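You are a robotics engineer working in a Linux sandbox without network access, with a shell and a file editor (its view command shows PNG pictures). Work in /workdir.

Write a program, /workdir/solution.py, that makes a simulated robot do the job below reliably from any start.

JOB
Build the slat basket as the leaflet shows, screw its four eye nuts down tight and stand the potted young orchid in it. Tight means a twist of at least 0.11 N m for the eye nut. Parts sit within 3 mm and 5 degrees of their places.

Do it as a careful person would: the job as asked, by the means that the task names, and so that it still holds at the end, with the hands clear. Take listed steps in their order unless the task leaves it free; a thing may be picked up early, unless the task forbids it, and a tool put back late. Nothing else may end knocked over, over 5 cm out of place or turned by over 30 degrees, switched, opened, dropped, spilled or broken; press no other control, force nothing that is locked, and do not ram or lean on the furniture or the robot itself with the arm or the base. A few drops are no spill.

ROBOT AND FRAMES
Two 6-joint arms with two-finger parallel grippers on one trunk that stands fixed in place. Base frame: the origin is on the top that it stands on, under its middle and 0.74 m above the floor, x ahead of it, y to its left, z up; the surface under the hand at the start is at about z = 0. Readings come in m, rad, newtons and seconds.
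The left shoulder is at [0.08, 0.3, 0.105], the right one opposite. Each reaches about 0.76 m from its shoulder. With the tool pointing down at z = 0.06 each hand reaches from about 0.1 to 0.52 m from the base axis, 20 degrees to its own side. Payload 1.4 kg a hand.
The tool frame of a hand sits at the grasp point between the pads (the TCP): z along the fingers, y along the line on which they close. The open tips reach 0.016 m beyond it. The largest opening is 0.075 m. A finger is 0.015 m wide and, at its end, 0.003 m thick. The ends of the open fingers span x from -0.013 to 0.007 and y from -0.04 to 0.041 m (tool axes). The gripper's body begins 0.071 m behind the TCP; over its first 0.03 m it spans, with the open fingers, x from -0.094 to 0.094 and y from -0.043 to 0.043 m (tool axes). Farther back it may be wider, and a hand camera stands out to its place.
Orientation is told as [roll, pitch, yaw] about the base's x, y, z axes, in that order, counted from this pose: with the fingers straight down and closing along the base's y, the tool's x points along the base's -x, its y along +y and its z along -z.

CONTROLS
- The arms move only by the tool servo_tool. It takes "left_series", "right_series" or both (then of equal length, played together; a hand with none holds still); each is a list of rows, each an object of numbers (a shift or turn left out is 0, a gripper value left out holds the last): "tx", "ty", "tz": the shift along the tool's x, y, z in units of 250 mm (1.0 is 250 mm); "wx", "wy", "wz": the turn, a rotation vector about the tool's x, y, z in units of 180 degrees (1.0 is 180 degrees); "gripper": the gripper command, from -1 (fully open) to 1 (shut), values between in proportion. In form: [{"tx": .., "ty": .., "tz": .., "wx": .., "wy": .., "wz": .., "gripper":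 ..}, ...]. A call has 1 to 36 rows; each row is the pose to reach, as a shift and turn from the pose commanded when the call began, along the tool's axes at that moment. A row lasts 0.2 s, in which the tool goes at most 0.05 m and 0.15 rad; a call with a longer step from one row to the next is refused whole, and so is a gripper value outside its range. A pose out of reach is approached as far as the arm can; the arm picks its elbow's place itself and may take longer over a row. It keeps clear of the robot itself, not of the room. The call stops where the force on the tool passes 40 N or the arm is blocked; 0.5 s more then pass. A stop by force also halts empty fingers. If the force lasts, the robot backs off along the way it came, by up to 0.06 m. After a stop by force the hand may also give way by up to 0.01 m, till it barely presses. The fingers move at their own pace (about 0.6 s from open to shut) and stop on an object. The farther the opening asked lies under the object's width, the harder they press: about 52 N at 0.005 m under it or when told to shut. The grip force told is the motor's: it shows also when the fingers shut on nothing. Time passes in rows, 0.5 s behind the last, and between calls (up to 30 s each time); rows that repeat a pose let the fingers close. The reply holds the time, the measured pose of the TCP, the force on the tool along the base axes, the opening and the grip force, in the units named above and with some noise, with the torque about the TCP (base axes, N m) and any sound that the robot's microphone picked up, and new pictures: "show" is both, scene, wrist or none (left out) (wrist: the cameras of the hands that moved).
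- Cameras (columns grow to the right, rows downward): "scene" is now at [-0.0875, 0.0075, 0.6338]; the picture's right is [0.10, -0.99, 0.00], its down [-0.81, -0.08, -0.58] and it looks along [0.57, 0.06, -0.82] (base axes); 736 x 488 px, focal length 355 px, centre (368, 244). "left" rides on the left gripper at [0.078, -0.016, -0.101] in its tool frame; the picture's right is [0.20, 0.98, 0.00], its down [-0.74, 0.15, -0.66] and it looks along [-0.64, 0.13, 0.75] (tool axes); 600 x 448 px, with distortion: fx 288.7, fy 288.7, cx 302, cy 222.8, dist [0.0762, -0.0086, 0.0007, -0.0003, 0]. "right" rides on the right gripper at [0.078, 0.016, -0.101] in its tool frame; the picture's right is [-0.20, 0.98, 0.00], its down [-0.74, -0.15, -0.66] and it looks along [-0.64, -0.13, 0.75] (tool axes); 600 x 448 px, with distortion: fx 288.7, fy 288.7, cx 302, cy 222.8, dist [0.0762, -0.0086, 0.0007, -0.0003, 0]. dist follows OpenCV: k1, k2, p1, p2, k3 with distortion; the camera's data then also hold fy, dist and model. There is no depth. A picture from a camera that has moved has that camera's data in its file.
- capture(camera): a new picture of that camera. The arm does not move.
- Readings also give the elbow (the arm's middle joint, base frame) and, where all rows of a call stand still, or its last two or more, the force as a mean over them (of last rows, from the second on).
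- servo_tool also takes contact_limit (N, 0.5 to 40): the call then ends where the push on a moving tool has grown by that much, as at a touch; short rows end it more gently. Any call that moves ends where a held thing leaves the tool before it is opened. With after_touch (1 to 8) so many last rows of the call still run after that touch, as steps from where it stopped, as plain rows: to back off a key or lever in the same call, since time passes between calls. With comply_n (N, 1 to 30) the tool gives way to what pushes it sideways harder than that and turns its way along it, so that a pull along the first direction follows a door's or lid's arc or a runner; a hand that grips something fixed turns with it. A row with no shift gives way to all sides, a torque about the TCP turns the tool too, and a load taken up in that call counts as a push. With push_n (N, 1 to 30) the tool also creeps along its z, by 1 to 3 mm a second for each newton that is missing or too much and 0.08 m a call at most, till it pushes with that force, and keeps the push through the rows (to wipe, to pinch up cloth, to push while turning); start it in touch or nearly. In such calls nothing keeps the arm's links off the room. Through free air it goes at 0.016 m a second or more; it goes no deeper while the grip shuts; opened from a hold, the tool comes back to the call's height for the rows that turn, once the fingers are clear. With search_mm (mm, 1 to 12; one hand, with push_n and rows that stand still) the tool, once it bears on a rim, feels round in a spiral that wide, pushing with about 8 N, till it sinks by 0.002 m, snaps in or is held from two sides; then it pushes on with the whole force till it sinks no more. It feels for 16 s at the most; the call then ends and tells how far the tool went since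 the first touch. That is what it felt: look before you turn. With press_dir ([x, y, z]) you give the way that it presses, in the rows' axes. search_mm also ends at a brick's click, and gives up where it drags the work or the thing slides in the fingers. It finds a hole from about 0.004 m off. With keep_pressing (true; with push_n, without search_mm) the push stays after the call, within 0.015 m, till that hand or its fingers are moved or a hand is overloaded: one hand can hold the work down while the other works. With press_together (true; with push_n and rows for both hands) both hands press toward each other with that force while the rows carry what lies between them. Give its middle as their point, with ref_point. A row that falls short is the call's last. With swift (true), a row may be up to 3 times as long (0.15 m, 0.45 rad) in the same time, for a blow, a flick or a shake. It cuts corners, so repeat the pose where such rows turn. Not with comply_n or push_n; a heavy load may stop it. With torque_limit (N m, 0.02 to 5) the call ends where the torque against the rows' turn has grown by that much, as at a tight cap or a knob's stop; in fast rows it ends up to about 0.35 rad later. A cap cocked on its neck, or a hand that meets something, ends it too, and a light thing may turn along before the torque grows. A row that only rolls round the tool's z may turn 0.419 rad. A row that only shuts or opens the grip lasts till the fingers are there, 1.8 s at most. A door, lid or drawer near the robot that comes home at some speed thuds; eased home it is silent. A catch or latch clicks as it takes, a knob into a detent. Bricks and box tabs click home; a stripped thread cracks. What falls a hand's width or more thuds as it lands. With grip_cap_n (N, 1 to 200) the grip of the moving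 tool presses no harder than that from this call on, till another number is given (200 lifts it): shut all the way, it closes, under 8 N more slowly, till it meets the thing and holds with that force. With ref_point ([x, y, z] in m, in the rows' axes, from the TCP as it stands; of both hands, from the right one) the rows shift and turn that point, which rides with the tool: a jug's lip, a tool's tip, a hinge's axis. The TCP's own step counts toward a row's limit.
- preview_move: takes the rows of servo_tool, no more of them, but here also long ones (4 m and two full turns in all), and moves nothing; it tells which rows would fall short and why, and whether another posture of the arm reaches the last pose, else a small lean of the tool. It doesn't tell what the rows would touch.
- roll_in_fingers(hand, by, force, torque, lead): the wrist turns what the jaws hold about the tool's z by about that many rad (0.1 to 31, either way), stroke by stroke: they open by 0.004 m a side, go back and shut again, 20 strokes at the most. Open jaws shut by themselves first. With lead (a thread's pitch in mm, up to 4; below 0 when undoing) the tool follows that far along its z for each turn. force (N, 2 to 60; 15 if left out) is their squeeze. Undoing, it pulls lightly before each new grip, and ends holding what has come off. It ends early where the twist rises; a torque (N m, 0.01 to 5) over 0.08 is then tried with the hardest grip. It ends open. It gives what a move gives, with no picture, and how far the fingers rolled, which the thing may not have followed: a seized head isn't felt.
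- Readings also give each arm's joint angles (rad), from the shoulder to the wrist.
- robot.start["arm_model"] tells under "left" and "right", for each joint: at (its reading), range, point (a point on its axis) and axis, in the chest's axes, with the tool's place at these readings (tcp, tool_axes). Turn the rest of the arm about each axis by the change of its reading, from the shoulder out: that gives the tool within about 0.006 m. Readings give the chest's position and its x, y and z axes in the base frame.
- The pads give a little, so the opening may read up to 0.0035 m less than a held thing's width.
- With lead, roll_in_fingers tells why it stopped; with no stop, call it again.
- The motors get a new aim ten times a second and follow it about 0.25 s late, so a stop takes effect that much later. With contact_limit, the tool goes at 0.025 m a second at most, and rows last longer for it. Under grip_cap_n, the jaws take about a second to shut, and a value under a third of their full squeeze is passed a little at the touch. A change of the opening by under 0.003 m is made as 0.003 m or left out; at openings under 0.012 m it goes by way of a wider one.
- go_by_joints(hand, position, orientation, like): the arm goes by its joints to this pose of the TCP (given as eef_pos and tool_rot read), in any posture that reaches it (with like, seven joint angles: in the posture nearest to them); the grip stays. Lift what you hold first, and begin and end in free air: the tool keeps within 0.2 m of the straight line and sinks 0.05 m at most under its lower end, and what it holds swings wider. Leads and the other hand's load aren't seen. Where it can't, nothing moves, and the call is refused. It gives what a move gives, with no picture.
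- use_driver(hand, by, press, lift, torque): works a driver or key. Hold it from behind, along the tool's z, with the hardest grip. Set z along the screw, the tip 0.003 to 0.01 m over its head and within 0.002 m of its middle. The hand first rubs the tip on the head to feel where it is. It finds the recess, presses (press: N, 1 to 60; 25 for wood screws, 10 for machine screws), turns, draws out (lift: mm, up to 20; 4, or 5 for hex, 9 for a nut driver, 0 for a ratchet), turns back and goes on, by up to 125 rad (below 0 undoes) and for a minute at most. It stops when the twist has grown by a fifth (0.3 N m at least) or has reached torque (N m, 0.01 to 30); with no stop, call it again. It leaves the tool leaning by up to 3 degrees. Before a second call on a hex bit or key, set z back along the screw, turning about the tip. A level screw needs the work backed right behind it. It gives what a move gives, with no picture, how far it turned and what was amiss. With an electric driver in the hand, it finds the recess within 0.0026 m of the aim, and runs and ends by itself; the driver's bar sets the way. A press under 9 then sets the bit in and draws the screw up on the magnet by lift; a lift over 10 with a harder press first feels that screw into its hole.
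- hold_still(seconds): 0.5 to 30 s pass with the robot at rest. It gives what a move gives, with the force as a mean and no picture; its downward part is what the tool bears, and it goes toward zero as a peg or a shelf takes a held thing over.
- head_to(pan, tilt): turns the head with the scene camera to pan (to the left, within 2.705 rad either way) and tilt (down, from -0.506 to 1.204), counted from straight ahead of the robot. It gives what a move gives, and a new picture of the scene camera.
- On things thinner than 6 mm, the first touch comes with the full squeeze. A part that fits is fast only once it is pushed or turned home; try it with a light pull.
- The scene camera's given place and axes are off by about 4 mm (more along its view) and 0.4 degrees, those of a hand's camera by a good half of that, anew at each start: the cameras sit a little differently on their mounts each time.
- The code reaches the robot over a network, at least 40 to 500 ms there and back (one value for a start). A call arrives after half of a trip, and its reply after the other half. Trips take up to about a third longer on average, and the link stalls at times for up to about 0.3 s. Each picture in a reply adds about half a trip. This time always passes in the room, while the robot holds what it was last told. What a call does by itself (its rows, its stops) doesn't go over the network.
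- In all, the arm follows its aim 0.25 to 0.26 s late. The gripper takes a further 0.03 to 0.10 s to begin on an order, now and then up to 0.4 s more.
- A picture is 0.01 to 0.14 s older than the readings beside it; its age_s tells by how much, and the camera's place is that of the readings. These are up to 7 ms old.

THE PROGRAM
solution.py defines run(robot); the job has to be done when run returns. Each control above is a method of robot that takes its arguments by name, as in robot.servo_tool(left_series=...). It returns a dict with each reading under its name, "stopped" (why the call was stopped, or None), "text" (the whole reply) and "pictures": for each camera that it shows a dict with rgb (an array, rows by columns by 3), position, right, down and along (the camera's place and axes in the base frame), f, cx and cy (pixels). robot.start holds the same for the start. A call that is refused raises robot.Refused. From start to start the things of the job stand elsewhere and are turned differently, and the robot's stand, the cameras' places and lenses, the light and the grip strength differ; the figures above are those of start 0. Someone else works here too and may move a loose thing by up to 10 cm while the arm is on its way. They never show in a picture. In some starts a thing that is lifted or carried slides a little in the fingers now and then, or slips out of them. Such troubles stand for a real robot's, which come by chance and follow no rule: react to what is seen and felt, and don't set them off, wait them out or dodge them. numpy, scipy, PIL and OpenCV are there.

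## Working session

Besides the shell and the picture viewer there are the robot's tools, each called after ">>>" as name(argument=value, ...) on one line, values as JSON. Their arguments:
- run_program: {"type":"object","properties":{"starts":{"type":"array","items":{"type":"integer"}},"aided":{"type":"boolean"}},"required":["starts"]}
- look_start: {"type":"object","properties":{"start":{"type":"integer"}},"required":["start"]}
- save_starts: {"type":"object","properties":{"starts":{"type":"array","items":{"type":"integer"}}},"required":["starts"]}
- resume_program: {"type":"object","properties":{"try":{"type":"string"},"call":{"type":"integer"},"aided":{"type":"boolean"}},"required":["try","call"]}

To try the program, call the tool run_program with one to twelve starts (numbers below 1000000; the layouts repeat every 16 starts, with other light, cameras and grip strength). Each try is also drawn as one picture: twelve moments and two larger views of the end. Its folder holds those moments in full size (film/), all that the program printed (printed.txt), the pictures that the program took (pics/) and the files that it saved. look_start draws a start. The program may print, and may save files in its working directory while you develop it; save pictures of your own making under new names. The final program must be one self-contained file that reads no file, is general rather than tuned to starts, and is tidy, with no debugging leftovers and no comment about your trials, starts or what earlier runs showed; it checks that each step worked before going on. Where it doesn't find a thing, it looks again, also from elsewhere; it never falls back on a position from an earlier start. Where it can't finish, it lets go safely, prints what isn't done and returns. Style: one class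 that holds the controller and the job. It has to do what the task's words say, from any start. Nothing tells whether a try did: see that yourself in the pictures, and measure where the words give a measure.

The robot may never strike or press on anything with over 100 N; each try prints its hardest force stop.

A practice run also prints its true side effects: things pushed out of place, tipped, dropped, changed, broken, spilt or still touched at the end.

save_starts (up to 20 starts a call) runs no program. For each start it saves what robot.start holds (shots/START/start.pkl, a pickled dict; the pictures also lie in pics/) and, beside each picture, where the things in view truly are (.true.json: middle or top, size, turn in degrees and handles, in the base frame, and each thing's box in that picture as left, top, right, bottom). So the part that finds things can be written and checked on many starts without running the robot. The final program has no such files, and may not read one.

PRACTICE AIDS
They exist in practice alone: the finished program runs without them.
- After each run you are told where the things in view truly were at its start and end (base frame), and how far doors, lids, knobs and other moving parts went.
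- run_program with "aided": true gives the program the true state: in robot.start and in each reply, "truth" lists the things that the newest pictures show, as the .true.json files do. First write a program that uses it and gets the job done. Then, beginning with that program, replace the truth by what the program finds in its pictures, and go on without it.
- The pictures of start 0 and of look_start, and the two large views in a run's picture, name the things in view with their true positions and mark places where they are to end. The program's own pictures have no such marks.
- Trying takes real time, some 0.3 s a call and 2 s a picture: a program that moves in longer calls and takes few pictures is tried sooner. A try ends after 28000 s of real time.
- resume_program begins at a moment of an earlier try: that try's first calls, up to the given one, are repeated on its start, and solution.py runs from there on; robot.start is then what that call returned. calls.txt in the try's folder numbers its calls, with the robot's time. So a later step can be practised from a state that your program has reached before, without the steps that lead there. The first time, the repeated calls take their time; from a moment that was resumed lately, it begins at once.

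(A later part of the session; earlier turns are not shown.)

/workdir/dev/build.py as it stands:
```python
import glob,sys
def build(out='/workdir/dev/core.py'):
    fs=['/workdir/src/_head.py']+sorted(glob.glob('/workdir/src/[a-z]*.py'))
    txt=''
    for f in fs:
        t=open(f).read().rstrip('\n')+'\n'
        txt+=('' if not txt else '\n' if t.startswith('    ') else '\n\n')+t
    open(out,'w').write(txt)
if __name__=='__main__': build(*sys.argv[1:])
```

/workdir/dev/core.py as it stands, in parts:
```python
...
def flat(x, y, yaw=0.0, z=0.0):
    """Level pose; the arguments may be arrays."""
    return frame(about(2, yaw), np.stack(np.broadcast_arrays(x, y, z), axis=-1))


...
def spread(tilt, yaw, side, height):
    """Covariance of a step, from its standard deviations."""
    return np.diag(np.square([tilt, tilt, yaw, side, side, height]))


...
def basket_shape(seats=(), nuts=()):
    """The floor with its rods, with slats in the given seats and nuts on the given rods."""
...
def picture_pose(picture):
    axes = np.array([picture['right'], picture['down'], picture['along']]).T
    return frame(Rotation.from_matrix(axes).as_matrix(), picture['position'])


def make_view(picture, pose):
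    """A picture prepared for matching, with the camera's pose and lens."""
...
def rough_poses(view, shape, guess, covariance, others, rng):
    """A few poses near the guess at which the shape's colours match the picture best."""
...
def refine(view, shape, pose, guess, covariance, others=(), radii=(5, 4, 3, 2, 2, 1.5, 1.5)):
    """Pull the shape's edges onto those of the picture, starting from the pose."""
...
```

```bash
cd /workdir; cat src/a_kit.py src/n_world.py
```

```text
# ---------------------------------------------------------------- the kit

def slat_shape(colour):
    holes = [(side * SPAN / 2, 0, face * LAYER / 2, 0.003, face, 0) for side in (-1, 1) for face in (-1, 1)]
    return solid([((0, 0, 0), (LENGTH / 2, WIDTH / 2, LAYER / 2), colour)], circles=holes)


def layer_colour(layer):
    return PALE if layer % 2 else DARK


def layer_kind(layer):
    return 'pale slat' if layer % 2 else 'dark slat'


def seat_pose(layer, side):
    """Where a slat belongs, in the floor's frame; layer 0 lies on the floor's boards."""
    z = FLOOR_TOP + (layer + 0.5) * LAYER
    return flat(0, side * SPAN / 2, 0, z) if layer % 2 else flat(side * SPAN / 2, 0, np.pi / 2, z)


def basket_shape(seats=(), nuts=()):
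    """The floor with its rods, with slats in the given seats and nuts on the given rods."""
    half = np.array([LENGTH, WIDTH, LAYER]) / 2
    boxes = [((0, i * SPAN / 4, FLOOR_TOP - LAYER / 2), half, PALE) for i in range(-2, 3)]
    for layer, side in [(-2, -1), (-2, 1), *seats]:
        boxes.append((seat_pose(layer, side)[:3, 3], half if layer % 2 else half[[1, 0, 2]], layer_colour(layer)))
    drums = [(x, y, FLOOR_TOP, ROD_TOP - 0.002, 0.0024, BRASS) for x, y in RODS]
    eye, top = EYE_RADIUS + EYE_WIRE, STACK_TOP + COLLAR_HEIGHT
    for x, y in RODS[list(nuts)]:
        drums += [(x, y, STACK_TOP, top, COLLAR / 2, BRASS), (x, y, top, STACK_TOP + EYE_HEIGHT + eye, eye, ANY)]
    return solid(boxes, drums)


def ways_in(kind, seats, nuts):
    """The ways in which the next part of a kind can go into a basket that has these seats and rods
    filled: for each the place it fills, and poses (in the floor's frame) that it has to pass."""
    if kind == 'orchid':
        return [(None, flat(0, 0, yaw, [FLOOR_TOP, 0.135])) for yaw in np.arange(0, 2 * np.pi, np.pi / 12)]
    if kind == 'nut':
        return [(rod, flat(*RODS[rod], yaw - np.linspace(0, np.pi + 0.4, 5), [ROD_TOP + 0.008] + 4 * [ROD_TOP]))
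                for rod in range(4) if rod not in nuts for yaw in np.arange(0, 2 * np.pi, np.pi / 12)]
    empty = [seat for seat in itertools.product(range(4), (-1, 1)) if seat not in seats and layer_kind(seat[0]) == kind]
    return [(seat, flat(0, 0, 0, [0, ROD_TOP + 0.017 - seat_pose(*seat)[2, 3]]) @ seat_pose(*seat) @ flat(0, 0, flip))
            for seat in empty if seat[0] == empty[0][0] for flip in (0, np.pi)]


def nut_shape():
    return solid(drums=[(0, 0, 0, COLLAR_HEIGHT, COLLAR / 2, BRASS)], hoops=[(EYE_HEIGHT, EYE_RADIUS, EYE_WIRE, BRASS)],
                 circles=[(0, 0, 0, COLLAR / 2, -1, 1), (0, 0, COLLAR_HEIGHT, COLLAR / 2, 1, 1), (0, 0, 0, 0.0037, -1, 0)])


def pot_shape():
    """A tapered pot, in slices, with a plant of no particular look on top."""
    cuts = np.linspace(0, POT_WALL, 11)
    wall = [(0, 0, low, high, POT_FOOT + 0.053 * (low + high) / 2, DARK) for low, high in zip(cuts, cuts[1:])]
    top = [(0, 0, POT_WALL, POT_HEIGHT, POT_RIM, DARK), (0, 0, POT_WALL, POT_HEIGHT + 0.0001, POT_MOUTH, ANY),
           (0, 0, POT_HEIGHT, ORCHID_HEIGHT, 0.018, ANY)]
    pot = solid(drums=wall + top, circles=[(0, 0, 0, POT_FOOT + 0.0002, -1, 1), (0, 0, POT_HEIGHT, POT_MOUTH, 1, 0)])
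    pot.pieces = [*pot.pieces[:-1:5], pot.pieces[-1] * [1.8, 1.8, 1.04]]  # with room for its leaves and flowers
    return pot


def grips(at, yaws, tilts, leans=(0,), pad=lambda tilt: (0, 0, TIP), corner=0.0):
    """Tool poses that put a point of the pads at a point of a thing, each with how awkward it is.
    A tilt (degrees) is about the closing line and lowers the camera; a lean is about the tool's x.
    With a corner, they keep the fingers' lowest corner at that point's height."""
    poses, costs = [], []
    for yaw, tilt, lean in itertools.product(np.radians(yaws), np.radians(tilts), np.radians(leans)):
        rotation = about(2, yaw) @ about(1, -tilt) @ about(0, lean) @ DOWN
        lift = corner * (abs(np.sin(tilt)) + 2.5 * abs(np.sin(lean)))
        poses.append(frame(rotation, at + lift * UP - rotation @ pad(tilt)))
        costs.append(0.3 * abs(tilt) + 3 * abs(lean))
    return np.array(poses), np.array(costs)


def joined(*grip_sets, extra=0):
    """Sets of grips as one, at an extra cost."""
    poses, costs = map(np.concatenate, zip(*grip_sets))
    return poses, costs + extra


def gripped(form, held):
    """How a thing sits in the tool's frame once the fingers have shut on it: midway between them,
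    and square to them if it has flat faces."""
    rotation = held[:3, :3]
    if form.square:
        face = rotation[:, abs(rotation[1]).argmax()]
        rotation = turn(np.cross(face * np.sign(face[1]), EYE[1])) @ rotation
    return frame(rotation, place(held, form.middle) * [1, 0, 1] - rotation @ form.middle)


def make_form(kind, shape, rest, grip_sets, **traits):
    """A way in which a part rests on the table. Its foot is the level frame under it; rest and
    grips are given in that frame. Only the first set of grips is fit for the part's next step.
    Its kin are the forms that rest alike, and differ in how they are gripped."""
    poses, costs = joined(*grip_sets)
    traits = {'becomes': None, 'square': True, 'touch': False, 'middle': (0, 0, 0), 'squeeze': 200, 'berth': 0,
              'yaws': (0,), 'favour': 0, **traits}
    form = SimpleNamespace(kind=kind, shape=shape, rest=rest, grips=inv(rest) @ poses, costs=costs,
                           fit=np.arange(len(poses)) < len(grip_sets[0][0]), **traits)
    form.holds, form.kin = np.array([gripped(form, inv(grip)) for grip in form.grips]), traits.get('kin', [])
    form.kin.append(form)
    return form


def slat_forms(kind, colour):
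    """A slat with its holes upright, and one on its side, which is gripped by its upper half and let go
    tipped past its corner."""
    def across(tilts, leans, along=0.0, height=0.0025):
        return grips((along, 0, height), (0, 180), tilts, leans, corner=0.008)

    traits = dict(colour=colour, opening=0.036, width=WIDTH, hovers=(0.035,),
                  play=(0.002, 0.03, 0.01, 0.003, 0.001, 0.002), patch=(LENGTH / 2, WIDTH / 2), level=0.01)
    by_an_end = [joined(across((-25, 0, 20, 42), (0, -15, 15), side * along), extra=extra)
                 for along, extra in ((0.042, 2), (0.057, 4)) for side in (-1, 1)]
    awkward = joined(across((-25, 30, 42), (0, -8, 8, -15, 15)), *by_an_end)
    level = make_form(kind, slat_shape(colour), flat(0, 0, 0, LAYER / 2),
                      [across((0, 10, 20), (0, -8, 8, -15, 15)), awkward], favour=0.3, **traits)
    tipped = frame(about(0, np.radians([35, 145])), (0, 0, 0.0115))
    on_side = make_form(kind, level.shape, frame(about(0, np.pi / 2), (0, 0, WIDTH / 2)),
                        [across((0, -10, 10), (0, -7, 7), height=0.008), awkward], release=tipped, becomes=level,
                        squeeze=15, **traits)
    return [level, on_side]


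def nut_forms():
    """A standing nut is gripped by the faces of its eye. One that lies, with its eye flat or on edge, is
    gripped with the hand tilted, so that it can be set down upright, or nearly so and left to settle.
    One that lies close to something is fetched away by its wire, with one finger in its eye."""
    def by_edges(yaws, tilts):
        return grips((0, -0.0042, 0.005), yaws, tilts, pad=lambda tilt: (0.005 * np.clip(tilt / 0.6, -1, 1), 0, 0.0135))

    def by_faces(rest, depth, yaws, tilts, leans=(0,)):
        return grips(place(rest, EYE_HEIGHT * UP), yaws, tilts, leans, lambda tilt: (0, 0, depth))

    traits = dict(colour=BRASS, middle=EYE_HEIGHT * UP, patch=(0.009, 0.009))
    faces = dict(opening=0.03, width=2 * EYE_WIRE, hovers=(0.035,), level=0.015, **traits)
    rest = np.eye(4)
    standing = make_form('nut', nut_shape(), rest,
                         [by_faces(rest, 0.007, (0, 180), (0,)), by_faces(rest, 0.007, (0, 180), (-20, 20, 35)),
                          joined(by_faces(rest, 0.009, (0, 180), (-20, 0, 20, 35), (-15, 15)), extra=3)],
                         yaws=range(0, 180, 10), play=(0.003, 0.005, 0.006, 0.0015, 0.0012, 0.0015), **faces)
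    rest, nearly = frame(about(0, np.radians(103)), (0, 0, 0.006)) @ flat(0, 0, 0, -0.0183), np.radians(17)
    level = dict(hovers=(0.03,), yaws=range(0, 360, 10), level=0.007, square=False, touch=True, favour=0.06, **traits)
    lying = make_form('nut', standing.shape, rest,
                      [joined(by_edges((90,), (47,)), by_edges((-90,), (-33,))), by_edges((90, -90), (-30, -15, 0, 15, 30)),
                       joined(by_edges((60, 120, -60, -120), (-30, -15, 0, 15, 30, 45)), extra=1.5)],
                      opening=0.045, width=2 * (EYE_RADIUS + EYE_WIRE), play=(0.02, 0.02, 0.02, 0.0015, 0.001, 0.0015),
                      becomes=standing, release=frame(about(0, [nearly]), (0, 0, COLLAR / 2 * np.sin(nearly))), **level)
    for angle in range(-100, 101, 25):
        wire = EYE_HEIGHT * UP + 0.0097 * about(1, np.radians(angle)) @ UP
        by_wire = [joined(grips(place(rest, wire), (angle, angle + 180), tilts, leans, lambda tilt: (0.0015, 0, 0.0135)),
                          extra=2 * DETOUR + upright + aslant)
                   for tilts, upright in (((35, 44), 0), ((18, 26), 2)) for leans, aslant in (((0, -12, 12), 0), ((-22, 22), 4))]
        make_form('nut', standing.shape, rest, [joined(*by_wire)], opening=0.014, width=0.006, kin=lying.kin, becomes=lying,
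                  release=rest[None], play=(0.1, 0.1, 0.1, 0.002, 0.002, 0.002), **{**level, 'middle': wire})
    rest = frame(about(1, np.radians(77)), (0, 0, 0.0124)) @ flat(0, 0, 0, -0.0183)
    on_edge = make_form('nut', standing.shape, rest,
                        [joined(by_faces(rest, 0.01, (180,), (42,)), by_faces(rest, 0.01, (0,), (-27,))),
                         by_faces(rest, 0.01, (0, 180), (-15, 0, 15, 30)),
                         joined(by_faces(rest, 0.01, (0, 180), (-15, 0, 15, 30), (-15, 15)), extra=3)],
                        yaws=range(0, 360, 10), play=(0.003, 0.02, 0.006, 0.0015, 0.0012, 0.0015), becomes=standing,
                        release=np.eye(4)[None], **faces)
    return [standing, lying, on_edge]


def pot_forms():
    """A standing pot, and one that has fallen over, which is gripped aslant so that it can be stood up."""
    def by_rim(rest, yaws, tilts):
        return grips(place(rest, rim), yaws, tilts, pad=lambda tilt: (-0.003, 0, 0.003))

    rim = (POT_WALL + POT_HEIGHT) / 2 * UP
    traits = dict(colour=DARK, opening=WIDEST, width=2 * POT_RIM, square=False, level=0.03, middle=rim,
                  patch=(0.016, 0.016), squeeze=30, berth=0.17)
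    rest, yaws = np.eye(4), range(0, 360, 15)
    standing = make_form('orchid', pot_shape(), rest, [by_rim(rest, yaws, (18, 28)), by_rim(rest, yaws, (-15, 0, 40))],
                         hovers=(0.08, 0.03), play=(0.015, 0.03, 0.001, 0.003, 0.001, 0.002), favour=0.1, **traits)
    rest = frame(about(1, np.radians(85.4)), (0, 0, 0.025)) @ flat(0, 0, np.pi / 8, -0.038)
    lying = make_form('orchid', standing.shape, rest,
                      [joined(by_rim(rest, (180,), (30, 42)), by_rim(rest, (0,), (-30,))), by_rim(rest, (0, 180), (-15, 0, 15, 30)),
                       joined(by_rim(rest, (-20, 20, 160, 200), (-15, 0, 15, 30)), extra=2)],
                      hovers=(0.06,), play=(0.02, 0.08, 0.02, 0.003, 0.001, 0.003), yaws=range(0, 360, 20),
                      becomes=standing, release=np.eye(4)[None], **traits)
    return [standing, lying]


FORMS = {'orchid': pot_forms(), 'dark slat': slat_forms('dark slat', DARK),
         'pale slat': slat_forms('pale slat', PALE), 'nut': nut_forms()}
COUNTS = {'orchid': 1, 'dark slat': 4, 'pale slat': 4, 'nut': 4}
BUILT = basket_shape(list(itertools.product(range(4), (-1, 1))), range(4))
FLOOR = make_form('floor', basket_shape(), np.eye(4), [grips((0, 0, 0.019), (0, 180), (0, 10, 20, 30), (0, -6, 6), corner=0.008)],
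                  colour=PALE, opening=0.022, width=WIDTH, hovers=(0.09, 0.022), level=FLOOR_TOP,
                  middle=(0, 0, 0.0225), play=(0.01, 0.03, 0.005, 0.003, 0.001, 0.002), patch=(LENGTH / 2, LENGTH / 2))
    # ------------------------------------------------------------ finding things

    def things(self, but=None):
        """The basket and the loose parts, as far as they stand on the table."""
        loads = [but, *(arm.load for arm in self.arms.values())]
        return [thing for thing in (self.basket, *self.parts)
                if thing.pose is not None and all(thing is not load for load in loads)]

    def forget(self, thing):
        self.parts = [part for part in self.parts if part is not thing]

    def dismiss(self, thing):
        """Forget a part, and be less ready to see one like it in that place."""
        self.forget(thing)
        self.dismissed.append(thing)

    def leniency(self):
        """By how much a merit may fall short, now that the job has not got on for some steps."""
        return 0.04 * min(self.idle, 6)

    def missing(self, kind):
        return max(self.unused[kind] - sum(part.form.kind == kind for part in self.parts), 0)

    def hide_robot(self, view):
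        """Mark what the head's column and the arms hide from a camera."""
        cover(view, np.vstack([end + 0.04 * BALL for end in np.array([(0, 0, 0), (-0.1, 0, 0.35)])]), 2)
        for hand, arm in self.arms.items():
            cover(view, np.vstack([arm.foot + z * UP + 0.048 * BALL for z in (0, 0.095)]), 2)
            if not view.hand:
                tool, joints = forward(arm, self.angles(hand))
                for ends in zip(joints, joints[1:]):
                    cover(view, np.vstack([end + 0.045 * BALL for end in ends]), 2)
                cover(view, place(tool, np.vstack([PALM, FINGER_EDGES])), 2)

    def within_reach(self):
        nearest = np.min([norm(GRID - arm.base, axis=2) for arm in self.arms.values()], axis=0)
        return (nearest < 0.68) & (GRID[..., 0] > -0.1)

    def find_basket(self, view):
        """Find the basket in this view, first at its last known place, and tell whether it is there."""
        basket = self.basket

        def guesses():
            if basket.pose is not None:
                yield [basket.pose]
            level = FLOOR_TOP + LAYER * len(basket.seats) / 4
            for foot in sightings(view, FLOOR.patch, ANY, level, self.within_reach(), 5):
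                yield [foot @ flat(0, 0, quarter * np.pi / 2) for quarter in range(4 if basket.seats else 2)]

        def worth(fit):
            return merit(fit) - (0.04 * norm(offset(basket.pose, fit.pose)[:3]) if basket.seats else 0)

        for poses in guesses():
            fits = [locate(view, basket.shape, pose, spread(0.01, 0.08, 0.008, 0.001)) for pose in poses]
            best = max(filter(None, fits), key=worth, default=None)
            if best and merit(best) > LIKELY - self.leniency():
                basket.pose = grounded(best.pose)
                return True
        return False

    def find_parts(self, view):
        """Add the loose parts that this view shows to those already known."""
        def worth(part):
            doubts = sum(other.form.kind == part.form.kind and apart(other.pose, part.pose) < 0.04 for other in self.dismissed)
            return part.merit - 0.2 * min(doubts, 2)

        if self.missing('orchid') and not self.unused['nut']:  # it may stand in the basket, but askew
            pot = identify(view, FORMS['orchid'][:1], raised(self.basket.pose, FLOOR_TOP), [(self.basket.shape, self.basket.pose)])
            self.parts += [pot] * bool(worth(pot) > SURE - self.leniency())
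        hide(view, self.things())
        for kind, forms in FORMS.items():
            if self.missing(kind):
                form = forms[0]
                feet = sightings(view, form.patch, form.colour, form.level, self.within_reach(), self.missing(kind) + 4)
                for part in sorted((identify(view, forms, foot) for foot in feet), key=worth, reverse=True):
                    points = place(part.pose, np.vstack(part.shape.pieces))
                    shown = in_sight(view, 0.7 * points + 0.3 * points.mean(0)).mean() > 0.4
                    alone = all(apart(part.pose, thing.pose) > 0.015 for thing in self.things())
                    if shown and alone and self.missing(kind) and worth(part) > SURE - self.leniency():
                        self.parts.append(part)
                        hide(view, [part])

    def scene_view(self, pan, tilt):
        picture = self.call('head_to', pan=pan, tilt=tilt)['pictures']['scene']
        view = make_view(picture, picture_pose(picture))
        self.hide_robot(view)
        return view

    def share_in_view(self, view, part):
        others = [(other.shape, other.pose) for other in self.things(but=part)]
        return in_sight(view, place(part.pose, np.vstack(part.shape.pieces)), others).mean()

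    def may_be_there(self, view, part):
        """Whether a known part is hidden from this view, or seen in its place."""
        if self.share_in_view(view, part) < 0.7:
            return True
        found = identify(view, [part.form], grounded(part.pose @ inv(part.form.rest)))
        return found.merit > LIKELY and apart(found.pose, part.pose) < 0.02

    def survey(self):
        """Find the basket, the loose parts and whatever else stands on the table."""
        for hand in HANDS:
            self.park(hand)
        view = self.scene_view(0.0, 1.0)
        if not (self.find_basket(view) or any(self.find_basket(self.scene_view(*head)) for head in ((0.3, 0.85), (-0.3, 1.15)))):
            raise Setback('the basket is not to be seen')
        self.parts = [part for part in self.parts if self.may_be_there(view, part)]
        self.find_parts(view)
        self.fixtures = fixtures(view)
        if any(map(self.missing, COUNTS)):
            self.search(view)
            hide(view, self.parts)
            self.fixtures = fixtures(view)

    def lookouts(self, hand, spots):
        """Tool poses in free air all round an arm, and for each which of these spots its camera sees from there."""
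        arm, field = self.arms[hand], self.field()
        swing, reach, roll, height, tilt, lean = np.random.default_rng(self.idle).uniform(
            (-1.5, 0.14, -np.pi, 0.13, -0.4, -0.3), (1.5, 0.5, np.pi, 0.2, 0.5, 0.3), (1500, 6)).T
        poses = flat(*arm.base[:2], swing) @ flat(reach, 0, roll, height) @ frame(about(1, -tilt) @ about(0, lean) @ DOWN)
        poses = poses[self.rate(hand, poses, WIDEST, field) < 1][:200]
        cameras = poses @ arm.mount
        x, y, depth = np.moveaxis(place(inv(cameras), spots), -1, 0)
        framed = (abs(x) < 0.7 * depth) & (abs(y + 0.25 * depth) < 0.3 * depth) & (depth < 0.35)
        return poses, framed & ~screened(spots, cameras[:, None, :3, 3], field[0] * (field[0] > 0.06))

    def search(self, scene):
        """Look for the missing parts with the hands' cameras, each time where most can be seen of what
        was hidden from the scene's view, or had a part's colour in it."""
        green, warm = from_above(scene, scene.colours[[GREEN, ANY]], 0.005, 0)
        bare = self.field([])
        vacant = (self.field()[0] == bare[0]) & (bare[2] < 0.1)
        central = np.where(GRID[..., 0] > 0.08, 1, 0.2) / (1 + (norm(GRID - (0.3, 0, 0), axis=2) / 0.42) ** 10)
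        doubts = (vacant * central * (1 - green + 4 * warm))[::4, ::4]
        spots, doubts = GRID[::4, ::4][doubts > 0.03], doubts[doubts > 0.03]
        lookouts = {hand: self.lookouts(hand, spots) for hand in HANDS}
        for _ in range(6 + self.idle):
            gains = {hand: seen @ doubts * (0.6 if self.arms[hand].parked else 1) for hand, (_, seen) in lookouts.items()}
            hand = max(HANDS, key=lambda each: gains[each].max(initial=0))
            pose, seen = (column[gains[hand].argmax()] for column in lookouts[hand])
            doubts[seen] *= 0.2
            self.calibrate(hand)
            self.travel(hand, pose, WIDEST, look=True)
            view = self.look(hand)
            self.hide_robot(view)
            self.find_parts(view)
            if not any(map(self.missing, COUNTS)):
                return

    def beside(self, pose, but):
        """Shapes and poses of the tall things near a pose."""
        return [(thing.shape, thing.pose) for thing in self.things(but)
                if thing.form.kind in ('floor', 'orchid') and apart(thing.pose, pose) < 0.2]

    def sight(self, view, thing, side, yaw, turns=(0,)):
        """The fit of a thing in a hand's view, within these errors of its known pose (or of that pose
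        turned by one of these angles); or None. Away from the basket the arm is less sure of the table's height."""
        arm, others = self.arms[view.hand], self.beside(thing.pose, thing)
        if arm.load:
            others.append((arm.load.shape, view.tool @ arm.load.held))

        def best_fit(tilt, height):
            doubt = self.seen_doubt(view, thing.pose, arm.doubt) + spread(tilt, yaw, side, height)
            fits = [locate(view, thing.shape, thing.pose @ flat(0, 0, angle), doubt, others) for angle in turns]
            return max((fit for fit in fits if fit and merit(fit) > LIKELY), key=merit, default=None)

        fit = best_fit(0.003, 0.001)
        if thing is self.basket or fit and fit.edges > 0.85:
            return fit
        other = best_fit(0.015, 0.006)
        return other if other and (not fit or merit(other) > merit(fit) + 0.04) else fit

    def sight_load(self, view):
        """Find out how the load sits in the fingers."""
        self.check_load(view.hand)
        load = self.arms[view.hand].load
        axes = np.kron(np.eye(2), view.tool[:3, :3])
        doubt = axes @ np.diag(np.square(load.play)) @ axes.T
        for start, widen in ((load.taken, 1), (load.held, 1 if load.form.kind == 'nut' else 16)):
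            fit = locate(view, load.shape, view.tool @ start, widen * doubt, self.beside(view.tool, load))
            if fit:
                load.held = inv(view.tool) @ fit.pose
                return True
        return False

    def calibrate(self, hand):
        """Learn an arm's errors by looking at the basket from postures as unlike as can be. The arm's
        foot is then taken to stand so that it sees the basket where the other cameras do."""
        arm, basket = self.arms[hand], self.basket
        if arm.calibrated:
            return
        bearing = np.arctan2(*(basket.pose[:2, 3] - arm.base[:2])[::-1])
        yaw, tilt, lean, back, height = np.array(list(itertools.product(
            bearing + np.arange(-3, 4) * 0.45, (0, 0.3, 0.6), (-0.35, 0, 0.35), (-0.02, 0.06, 0.14, 0.22), (0.145, 0.18)))).T
        poses = flat(*basket.pose[:2, 3], yaw) @ frame(about(1, -tilt) @ about(0, lean) @ DOWN, np.c_[-back, 0 * back, height])
        middles = place(inv(poses @ arm.mount), basket.pose[None, :3, 3] + FLOOR_TOP * UP)[:, 0]
        costs = self.rate(hand, poses, WIDEST, self.field()) + 8 * norm(middles, axis=1)
        costs[(abs(middles[:, :2]) > middles[:, 2:] * [0.5, 0.45]).any(1)] = np.inf
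        angles, unlike = inverse(arm, poses)[0], np.full(len(poses), 1.5)
        first, wanted, seen = basket.pose, 3 if len(arm.sightings) > 3 else 5, 0
        for _ in range(wanted + 2):
            best = (costs - 2 * unlike).argmin()
            if seen == wanted or costs[best] > 12:
                break
            unlike, costs[best] = np.minimum(unlike, norm((angles - angles[best]) * [2, 2, 2, 2, 2, 1], axis=1)), np.inf
            self.travel(hand, poses[best], WIDEST, look=True)
            view = self.look(hand)
            turns = (0,) if seen or basket.seats else (0, np.pi / 2)  # from afar, the way its boards run hardly shows
            fit = self.sight(view, basket, 0.003 if seen else 0.008, 0.02, turns)
            if fit and not seen:
                arm.stands.append([*first[:2, 3], yaw_of(fit.pose) + wrap(yaw_of(first) - yaw_of(fit.pose), np.pi / 2)])
            if fit:
                self.learn_errors(view, fit)
                seen += 1
        if seen < 3:
            raise Setback('the basket is not where it was seen')
        shift = first[:3, 3] - basket.pose[:3, 3]
        arm.base, arm.shift, arm.calibrated = arm.base + shift, arm.shift + shift, True
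        arm.aim, basket.pose = frame(EYE, shift) @ arm.aim, frame(EYE, shift) @ basket.pose
```

```bash
cd /workdir; ls runs/050_start90/ runs/050_start90/pics | head -40
```

```text
runs/050_start90/:
calls.txt
film
film.png
lk0006.pkl
lk0007.pkl
lk0008.pkl
lk0009.pkl
lk0010.pkl
lk0012.pkl
log.pkl
out.txt
pics
printed.txt
solution.py
st0000.pkl
st0016.pkl
v0004_parts.jpg
v0006_floor.jpg
v0007_floor.jpg
v0008_floor.jpg
v0009_floor.jpg
v0010_floor.jpg
v0012_slat.jpg

runs/050_start90/pics:
000_left.json
000_left.png
000_right.json
000_right.png
000_scene.json
000_scene.png
004_scene.json
004_scene.png
005_scene.json
005_scene.png
008_right.json
008_right.png
009_right.json
009_right.png
```

```bash
cd /workdir; ls runs/050_start90/pics/*scene.png; python3 tmp/mont.py tmp/m.png 2 1.0 $(ls runs/050_start90/pics/*scene.png | tail -n +2); cat src/b_vision.py | sed -n 1,332p
```

```text
runs/050_start90/pics/000_scene.png
runs/050_start90/pics/004_scene.png
runs/050_start90/pics/005_scene.png
runs/050_start90/pics/025_scene.png
runs/050_start90/pics/026_scene.png
runs/050_start90/pics/027_scene.png
# ---------------------------------------------------------------- pictures

def picture_pose(picture):
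    axes = np.array([picture['right'], picture['down'], picture['along']]).T
    return frame(Rotation.from_matrix(axes).as_matrix(), picture['position'])


def make_view(picture, pose):
    """A picture prepared for matching, with the camera's pose and lens."""
    rgb = np.asarray(picture['rgb'], np.float32)
    return SimpleNamespace(
        pose=pose, focal=np.array([picture['f'], picture.get('fy', picture['f'])]),
        centre=np.array([picture['cx'], picture['cy']]), lens=np.array(picture.get('dist', np.zeros(5)), float),
        rgb=rgb, tones=cv2.GaussianBlur(16 * np.sqrt(rgb), (0, 0), 0.7), colours=colour_maps(rgb),
        open=np.ones(rgb.shape[:2], np.uint8), hand=None)


def colour_maps(rgb):
    """For each part colour, how well each pixel matches it (0 to 1), judged against the green top."""
    logs = np.log(cv2.GaussianBlur(rgb, (0, 0), 0.8) + 6)
    red, yellow = logs[..., 0] - logs[..., 1], logs[..., 1] - logs[..., 2]
    top = (red < np.percentile(red, 25)) & (logs[..., 1] > 3.3)
    if top.any():
        red, yellow = red - np.median(red[top]), yellow - np.median(yellow[top])

    def above(values, limit, softness):
        return np.clip((values - limit) / softness + 0.5, 0, 1)

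    warm = above(red + 0.6 * yellow, 0.27, 0.1)
    brass = above(yellow - 0.5 * red, 0.25, 0.12) * above(red, 0.1, 0.1)
    ruddy = above(red - yellow, 0.21, 0.1)
    maps = {NOTHING: 1 - warm, PALE: warm * (1 - ruddy) * (1 - brass), DARK: warm * ruddy, BRASS: brass,
            GREEN: above(-abs(red + 0.02), -0.1, 0.04) * above(-abs(yellow), -0.2, 0.08),
            ANY: above(red + 0.6 * yellow, 0.3, 0.55)}
    return np.stack([maps[k] for k in range(len(maps))]).astype(np.float32)


def project(view, points):
    """Pixels of points given in the base frame; far outside the picture where they are out of view."""
    local = (points - view.pose[:3, 3]) @ view.pose[:3, :3]
    depth = np.maximum(local[..., 2], 1e-3)
    x, y = np.clip(local[..., 0] / depth, -2, 2), np.clip(local[..., 1] / depth, -2, 2)
    k1, k2, p1, p2, k3 = view.lens
    r2 = np.minimum(x * x + y * y, 3)
    gain = 1 + r2 * (k1 + r2 * (k2 + r2 * k3))
    bent = np.stack([x * gain + 2 * p1 * x * y + p2 * (r2 + 2 * x * x),
                     y * gain + p1 * (r2 + 2 * y * y) + 2 * p2 * x * y], axis=-1)
    return bent * view.focal + view.centre


def sample(image, pixels):
    if not pixels.size:
        return np.zeros(pixels.shape[:-1] + image.shape[2:], image.dtype)
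    pixels = pixels.astype(np.float32)
    grid = pixels if pixels.ndim == 3 else pixels[:, None]
    values = cv2.remap(image, grid, None, cv2.INTER_LINEAR, borderMode=cv2.BORDER_CONSTANT)
    return values if pixels.ndim == 3 else values[:, 0]


def cover(view, points, margin):
    """Mark the picture as hidden behind the convex body with these corners."""
    points = points[(points - view.pose[:3, 3]) @ view.pose[:3, 2] > 0.005]
    if len(points):
        hull = cv2.convexHull(np.round(project(view, points)).astype(np.int32))
        cv2.fillConvexPoly(view.open, hull, 0)
        cv2.polylines(view.open, [hull], True, 0, 2 * margin + 1)


def hide(view, things):
    """Mark the picture as hidden behind these things."""
    for thing in things:
        for piece in thing.shape.pieces:
            cover(view, place(thing.pose, piece), 1)


def in_sight(view, points, others=()):
    """Which points lie in the picture and are hidden neither by the robot nor by the other things."""
    pixels = project(view, points)
    height, width = view.open.shape
    seen = (pixels > 4).all(1) & (pixels < [width - 5, height - 5]).all(1) & (points[:, 2] > -0.02)
    seen &= sample(view.open, pixels) > 0
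    for shape, pose in others:
        back = inv(pose)
        eye, local = place(back, view.pose[:3, 3]), place(back, points)
        for shift in 0.0015 * np.vstack([view.pose[:3, :2].T, -view.pose[:3, :2].T]) @ pose[:3, :3]:
            seen &= cast(shape, eye, local + shift)[0] > 1
    return seen


def probes(view, shape, pose, others=()):
    """Points (in the shape's frame) just either side of its edges, with the colour due there."""
    eye = place(inv(pose), view.pose[:3, 3])
    points, tangents = outline(shape, eye)
    reach = np.maximum(0.0018, 1.6 * norm(points - eye, axis=1, keepdims=True) / view.focal[0])
    side = unit(np.cross(tangents, points - eye)) * reach
    points = np.vstack([points + side, points - side])
    points = points[in_sight(view, place(pose, points), others)]
    colours = cast(shape, eye, points)[1]
    for other, where in others:
        behind = cast(other, place(inv(where), view.pose[:3, 3]), place(inv(where) @ pose, points))[1]
        colours = np.where(colours == NOTHING, behind, colours)
    return points[colours != ANY], colours[colours != ANY]


def colour_match(view, points, colours, poses):
    """For each pose, the mean over the due colours of how well the picture shows them."""
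    pixels = project(view, place(poses, points))
    seen = sample(view.open, pixels)
    kinds = [k for k in np.unique(colours) if (colours == k).sum() > 3]
    weights = np.sqrt([(colours == k).sum() for k in kinds])
    scores = [np.where(seen[:, colours == k], sample(view.colours[k], pixels[:, colours == k]), 0.4).mean(1)
              for k in kinds]
    return weights @ np.array(scores) / weights.sum() if kinds else np.zeros(len(poses))


def rough_poses(view, shape, guess, covariance, others, rng):
    """A few poses near the guess at which the shape's colours match the picture best."""
    points, colours = probes(view, shape, guess, others)
    if len(points) < 20:
        return []
    few = rng.permutation(len(points))[:300]
    points, colours = points[few], colours[few]
    root = np.linalg.cholesky(covariance)

    def merit(draws):
        return colour_match(view, points, colours, nudge(guess, draws @ root.T)) - 0.002 * (draws ** 2).sum(1)

    draws = 1.3 * rng.normal(size=(1200, 6))
    draws = draws[np.argsort(-merit(draws))[:60]]
    spots = project(view, place(nudge(guess, draws @ root.T), points[:20]))
    found, left = [], np.ones(len(draws), bool)
    while left.any() and len(found) < 3:
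        best = np.argmax(left)
        left &= norm(spots - spots[best], axis=2).mean(1) > 6
        draw = draws[best]
        for size in (0.5, 0.3, 0.2, 0.1):
            near = draw + size * rng.normal(size=(120, 6)) * (np.arange(120) > 0)[:, None]
            draw = near[np.argmax(merit(near))]
        found.append(nudge(guess, root @ draw))
    return found


def find_edges(view, pixels, normals, radius):
    """Along each normal, the distance to the clearest colour step nearby and its strength."""
    steps = np.arange(-radius - 1, radius + 1.01, 0.5)
    line = pixels[:, None] + steps[None, :, None] * normals[:, None]
    along = (normals[:, ::-1] * [-1, 1])[:, None]
    profile = sum(sample(view.tones, line + k * along) for k in (-1, 0, 1)) / 3
    slope, steps = norm(profile[:, 2:] - profile[:, :-2], axis=2), steps[1:-1]
    peaks = (slope[:, 1:-1] >= slope[:, :-2]) & (slope[:, 1:-1] >= slope[:, 2:])
    merit = peaks * np.sqrt(slope[:, 1:-1]) * np.exp(-0.5 * (steps[1:-1] / radius) ** 2)
    rows, best = np.arange(len(pixels)), merit.argmax(1) + 1
    before, at, after = slope[rows, best - 1], slope[rows, best], slope[rows, best + 1]
    fine = 0.25 * (before - after) / np.minimum(before - 2 * at + after, -1e-6)
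    return steps[best] + np.clip(fine, -0.5, 0.5), at * peaks.any(1)


def refine(view, shape, pose, guess, covariance, others=(), radii=(5, 4, 3, 2, 2, 1.5, 1.5)):
    """Pull the shape's edges onto those of the picture, starting from the pose."""
    prior = inv(covariance)
    for radius in radii:
        points, tangents = outline(shape, place(inv(pose), view.pose[:3, 3]))
        points, tangents = place(pose, points), tangents @ pose[:3, :3].T
        seen = in_sight(view, points, others) & ((points[:, 2] > 0.004) | (not shape.boxes))
        if seen.sum() < 15:
            return None
        points, tangents = points[seen], tangents[seen]
        pixels = project(view, points)
        slopes = np.stack([project(view, points + 1e-5 * axis) - pixels for axis in EYE], axis=2) / 1e-5
        normals = unit(np.einsum('nij,nj->ni', slopes, tangents)[:, ::-1] * [1, -1])
        gaps, strength = find_edges(view, pixels, normals, radius)
        push = np.einsum('ni,nij->nj', normals, slopes)
        rows = np.c_[np.cross(points - pose[:3, 3], push), push]
        trust = np.clip((strength - 1.5) / 6, 0, 1) / EDGE_NOISE ** 2
        step = np.zeros(6)
        for scale in (radius / 2, radius / 3, radius / 4):
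            weights = trust / (1 + ((gaps - rows @ step) / scale) ** 2)
            information = rows.T @ (rows * weights[:, None])
            step = np.linalg.solve(information + prior, rows.T @ (weights * gaps) - prior @ offset(guess, pose))
        pose = nudge(pose, step)
    shift = offset(guess, pose)
    on_edge = (abs(gaps - rows @ step) < 0.7) & (strength > 2.5)
    colour = colour_match(view, *probes(view, shape, pose, others), pose[None])[0]
    return SimpleNamespace(pose=pose, information=information, count=len(points), edges=on_edge.mean(),
                           colour=colour, surprise=shift @ prior @ shift)


def locate(view, shape, guess, covariance, others=()):
    """The best fit of the shape near the guess, or None if the picture doesn't show it there."""
    def worth(fit):
        return merit(fit) - 0.002 * fit.surprise

    def fits_from(starts):
        return list(filter(None, (refine(each, shape, start, guess, covariance, others) for start in starts for each in views)))

    views = [view]
    if shape.beads:  # the glint on a brass ring hardly shows in blue
        views.append(SimpleNamespace(**{**vars(view), 'tones': view.tones * np.float32([0.35, 0.35, 1.7])}))
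    fits = fits_from([guess, *rough_poses(view, shape, guess, covariance, others, np.random.default_rng(0))])
    best = max(fits, key=worth, default=None)
    if best and best.edges < 0.9 and len(shape.boxes) == 1:  # little but its holes holds a slat lengthwise
        fits += fits_from(best.pose @ flat(np.array([-9, -6, -3, 3, 6, 9]) / 1000, 0))
    return max((fit for fit in fits if fit.edges > 0.5 and fit.colour > 0.5 and fit.surprise < 60), key=worth, default=None)


# ---------------------------------------------------------------- the table from above

def from_above(view, images, level, hidden):
    """Pictures laid out over the grid at a height, with a stand-in value where the view is blocked."""
    pixels = project(view, GRID + level * UP)
    seen = sample(view.open, pixels) > 0
    return [np.where(seen, sample(image, pixels), np.float32(hidden)) for image in images]


def cells(points):
    """Rows and columns of the grid under these points."""
    index = np.rint((points[..., :2] - GRID[0, 0, :2]) / CELL).astype(int)
    return np.clip(index[..., 0], 0, GRID.shape[0] - 1), np.clip(index[..., 1], 0, GRID.shape[1] - 1)


def disc(radius):
    return cv2.getStructuringElement(cv2.MORPH_ELLIPSE, (2 * round(radius / CELL) + 1,) * 2)


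def distances(free):
    """How far each cell is from the nearest one that isn't free."""
    return CELL * cv2.distanceTransform(free.astype(np.uint8), cv2.DIST_L2, 5)


def stamp(heights, points):
    """Raise a height map to the top of a convex body."""
    mask = np.zeros(heights.shape, np.uint8)
    cv2.fillConvexPoly(mask, cv2.convexHull(np.stack(cells(points)[::-1], axis=1).astype(np.int32)), 1)
    np.maximum(heights, mask * np.float32(points[:, 2].max()), out=heights)


def closeness(points, field):
    """For each set of points, the cost of how far it reaches into the field's margins."""
    under = cells(points)
    return sum(cost * np.clip((heights[under] - points[..., 2] - 0.003).max(-1) / 0.004, 0, 1)
               for cost, heights in zip(MARGINS.values(), field))


def screened(points, eyes, heights):
    """Whether the lines of sight between points and eyes pass under a height map."""
    along = (points + share * (eyes - points) for share in np.linspace(0.25, 1, 14) ** 2)
    return np.any([heights[cells(spots)] > spots[..., 2] for spots in along], axis=0)


def sightings(view, half, colour, level, within, count):
    """Feet, the likeliest first, at which a patch of this half size shows in the colour with the
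    green top round it."""
    inner, outer = from_above(view, view.colours[[colour, GREEN]], level, 0)
    spots = GRID[within & (cv2.blur(inner, (3, 3)) > 0.2)]
    spots = spots[np.random.default_rng(0).permutation(len(spots))[:2500]]
    inner = np.maximum(inner, from_above(view, [0 * view.colours[colour]], level, 0.4)[0])
    lattice = np.array(list(itertools.product(*(np.linspace(-1, 1, 3 + int(size / 0.012)) for size in half), [0])))
    core = lattice * [*half, 0] * 0.8
    rim = lattice[abs(lattice).max(1) == 1] * np.add([*half, 0], 0.016)
    yaws = np.arange(0, np.pi, np.pi / 36) if max(half) > 0.03 else np.zeros(1)
    scores = np.array([sum(weight * image[cells(spots[:, None] + points @ about(2, yaw).T)].mean(1)
                           for weight, image, points in ((1, inner, core), (0.5, outer, rim))) for yaw in yaws])
    best, feet = scores.max(0), []
    while len(feet) < count and best.max(initial=0) > 0.6:
        foot = flat(*spots[best.argmax(), :2], yaws[scores[:, best.argmax()].argmax()])
        best[(abs(place(inv(foot), spots)[:, :2]) < np.add(half, 0.016)).all(1)] = 0
        feet.append(foot)
    return feet


def silhouette_match(view, shape, pose):
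    """The merit with which a small shape's silhouette matches the picture nearby, and its pose where it does so best."""
    eye, step, back = view.pose[:3, 3], 0.0015, inv(pose)
    middle = place(pose, np.vstack(shape.pieces).mean(0))
    across = unit(np.cross(middle - eye, view.pose[:3, 1]))
    axes = np.array([across, unit(np.cross(middle - eye, across))]) * step
    screen = middle + np.stack(np.mgrid[-26:27, -26:27], axis=-1) @ axes
    pixels = project(view, screen)
    image = sample(view.colours[ANY], pixels) * sample(view.open, pixels)
    window = screen[8:-8, 8:-8]
    filled = np.isfinite(cast(shape, place(back, eye), place(back, window.reshape(-1, 3)))[0])
    blur = 1.1 * norm(middle - eye) / view.focal[0] / step
    template = cv2.GaussianBlur(filled.reshape(window.shape[:2]).astype(np.float32), (0, 0), blur)
    scores = cv2.matchTemplate(image, template, cv2.TM_CCOEFF_NORMED)
    ray = middle + np.subtract(np.unravel_index(scores.argmax(), scores.shape), 8) @ axes - eye
    return 2 * scores.max(), frame(EYE, eye + ray * (middle - eye)[2] / ray[2] - middle) @ pose


def holes_show(view, pose):
    """How much darker than the wood the darkest spot near the ends of a slat's upper face is; None if hidden."""
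    ends = [place(pose, np.outer(side * np.linspace(0.036, 0.062, 27), EYE[0])) + LAYER / 2 * UP for side in (-1, 1)]
    light = [sample(view.rgb.sum(2), project(view, end)) + 10 for end in ends if in_sight(view, end).mean() > 0.8]
    return max((1 - np.percentile(line[line > 10], 5) / np.median(line) for line in light), default=None)


def merit(fit):
    return fit.edges + fit.colour


def identify(view, forms, foot, others=()):
    """The part that the picture most likely shows near this foot: in which of its forms, just where, and with what merit."""
    def matched(form, yaw):
        pose = foot @ flat(0, 0, np.radians(yaw)) @ form.rest
        if form.kind == 'nut':
            score, pose = silhouette_match(view, form.shape, pose)
        else:
            fit = locate(view, form.shape, pose, spread(0.01, 0.07, 0.006, 0.001), others)
            score, pose = (merit(fit), fit.pose) if fit and fit.colour > 0.75 else (0, pose)
        pose = raised(grounded(pose @ inv(form.rest)), foot[2, 3]) @ form.rest
        return SimpleNamespace(form=form, shape=form.shape, pose=pose, merit=score)

    return max((matched(form, yaw) for form in forms for yaw in form.yaws), key=lambda part: part.merit + part.form.favour)


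def fixtures(view):
    """Heights of what else stands on the table, and of the walls: whatever isn't seen to be green
    top, as high as it could be for all that the view shows."""
    green = from_above(view, [view.colours[GREEN]], 0, 0)[0] > 0.5
    _, labels, stats, _ = cv2.connectedComponentsWithStats(cv2.erode(green.astype(np.uint8), disc(0.008)))
    large = (labels > 0) & (stats[labels, cv2.CC_STAT_AREA] > 0.01 / CELL ** 2)
    if not large.any():
        raise Setback('the table top is not in view')
    room = np.zeros(green.shape, np.float32)
    stamp(room, np.vstack([GRID[large], GRID[large] - EYE[0]]) + UP)
    room = cv2.dilate(room, disc(0.008)) > 0
    taken = (from_above(view, [view.colours[GREEN]], 0, 1)[0] < 0.5) & room & (GRID[..., 0] > 0.1)
    taken = cv2.morphologyEx(taken.astype(np.uint8), cv2.MORPH_OPEN, disc(0.008)) > 0
    heights, standing = np.zeros(green.shape, np.float32), taken
    for level in np.arange(0.01, 0.3, 0.01):
        heights[standing] = level
        standing = standing & (from_above(view, [view.colours[GREEN]], level, 0)[0] < 0.5)
    return np.where(room, np.minimum(heights, 0.03 + 2.5 * distances(taken)), np.float32(1))
```

View /workdir/tmp/m.png

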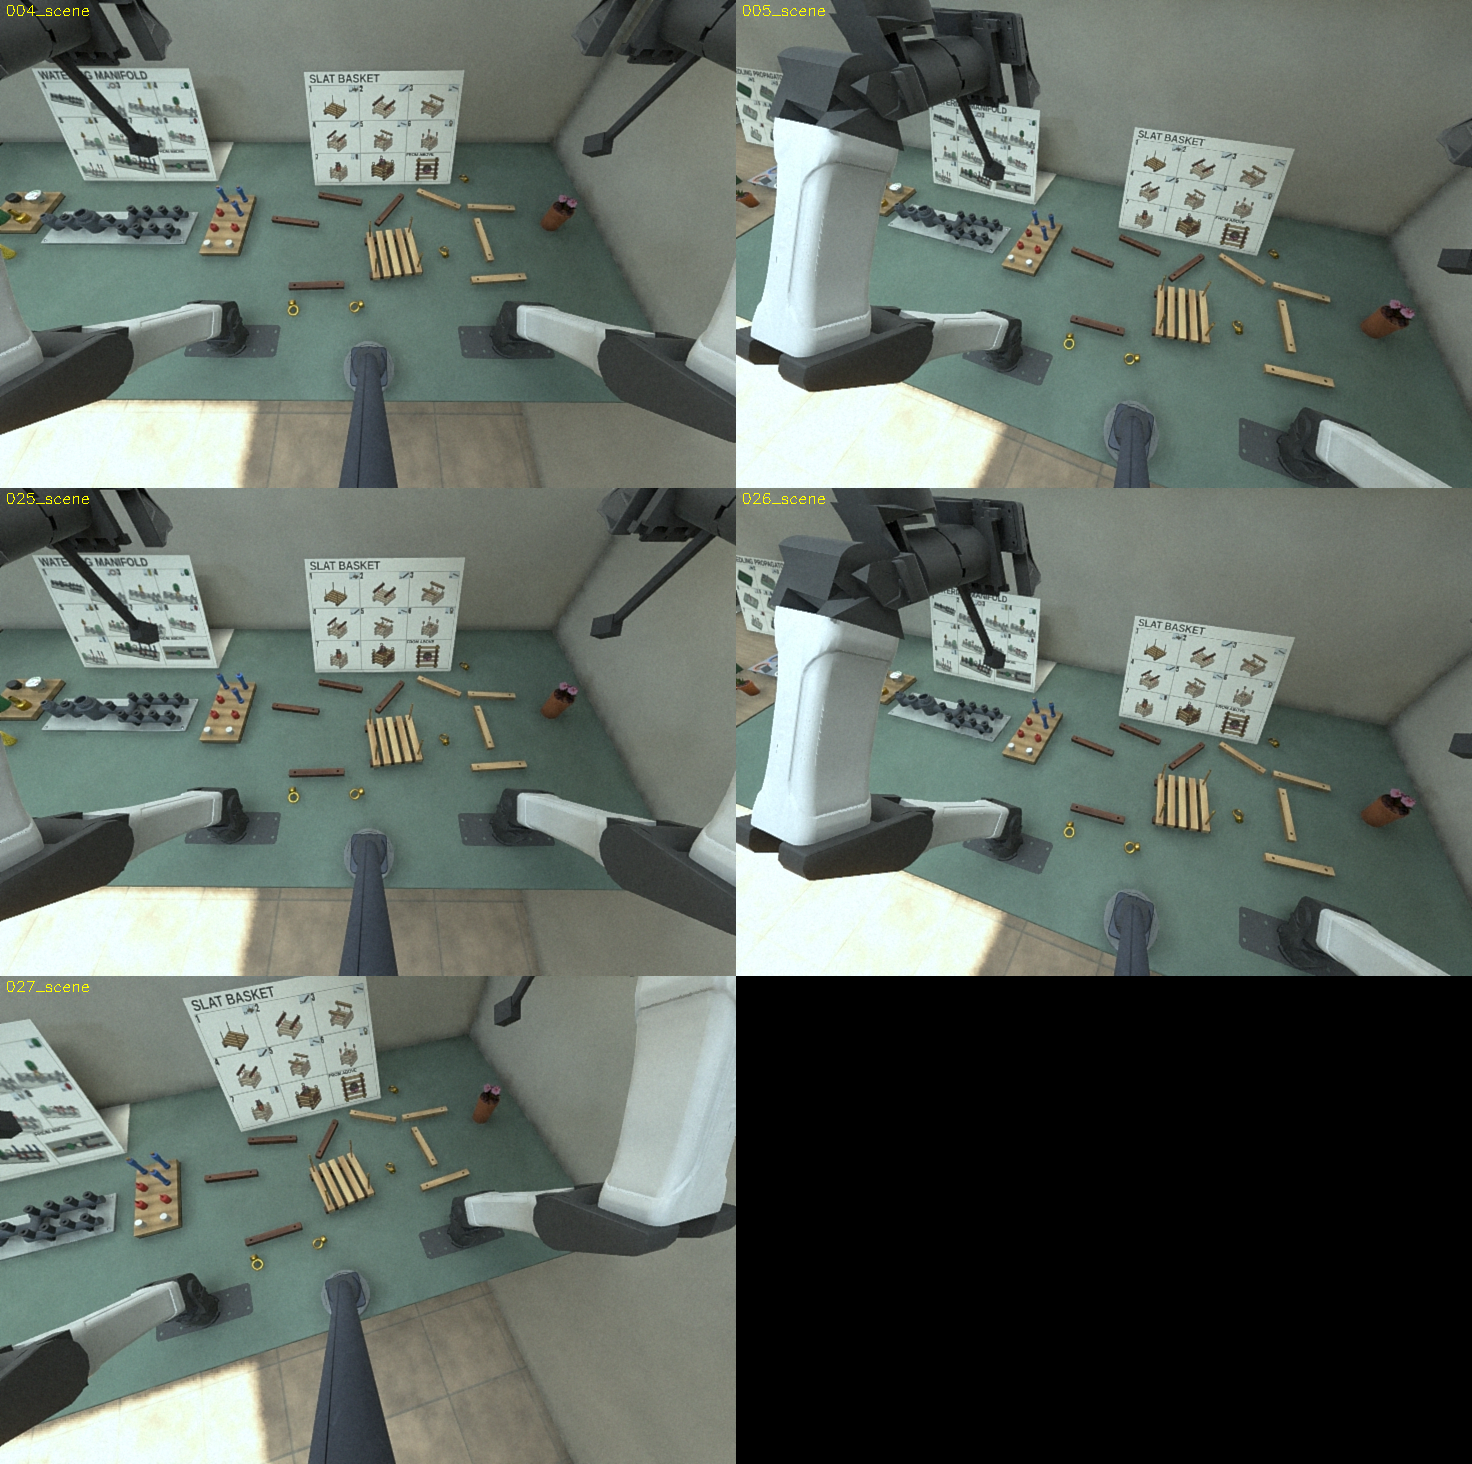

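```bash
cd /workdir; python3 dev/build.py; cat > tmp/fb.py <<'E'
import sys,json,glob; sys.path.insert(0,'dev')
import core as C, numpy as np
from PIL import Image
def load(f):
    d=json.load(open(f[:-4]+'.json')); d['rgb']=np.array(Image.open(f).convert('RGB')); return d
for f in sorted(glob.glob('runs/050_start90/pics/*scene.png')):
    p=load(f); v=C.make_view(p,C.picture_pose(p))
    sh=C.basket_shape()
    pose=C.flat(0.275,-0.061,np.radians(8))
    out=[]
    for q in (pose,pose@C.flat(0,0,np.pi/2)):
        rng=np.random.default_rng(0); cov=C.spread(0.01,0.08,0.008,0.001)
        fits=[C.refine(v,sh,s,q,cov) for s in [q,*C.rough_poses(v,sh,q,cov,(),rng)]]
        out.append(' '.join('e%.2f c%.2f s%.0f'%(x.edges,x.colour,x.surprise) for x in fits if x))
    print(f[-13:],' | '.join(out))
    if '025' in f:
        im=np.hstack([v.colours[k][200:300,340:450] for k in range(6)])
        import cv2; cv2.imwrite('tmp/m.png',cv2.resize(np.vstack([np.repeat(im[...,None],3,2)*255,np.hstack([p['rgb'][200:300,340:450,::-1]]*6)]).astype(np.uint8),None,fx=2.5,fy=2.5,interpolation=cv2.INTER_NEAREST))
E
python3 tmp/fb.py
```

```text
000_scene.png e0.91 c0.49 s1 e0.91 c0.49 s1 | e0.51 c0.56 s2 e0.50 c0.58 s2
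004_scene.png e0.86 c0.50 s1 e0.86 c0.50 s1 | e0.47 c0.57 s2 e0.47 c0.58 s2
005_scene.png e0.80 c0.50 s1 e0.80 c0.50 s1 | e0.47 c0.59 s2 e0.53 c0.58 s11
025_scene.png e0.86 c0.49 s2 e0.87 c0.49 s2 | e0.48 c0.58 s2 e0.39 c0.58 s2
026_scene.png e0.78 c0.51 s2 e0.78 c0.51 s2 | e0.51 c0.58 s1 e0.45 c0.57 s1
027_scene.png e0.90 c0.50 s1 e0.90 c0.50 s1 | e0.52 c0.56 s5 e0.43 c0.55 s2
```

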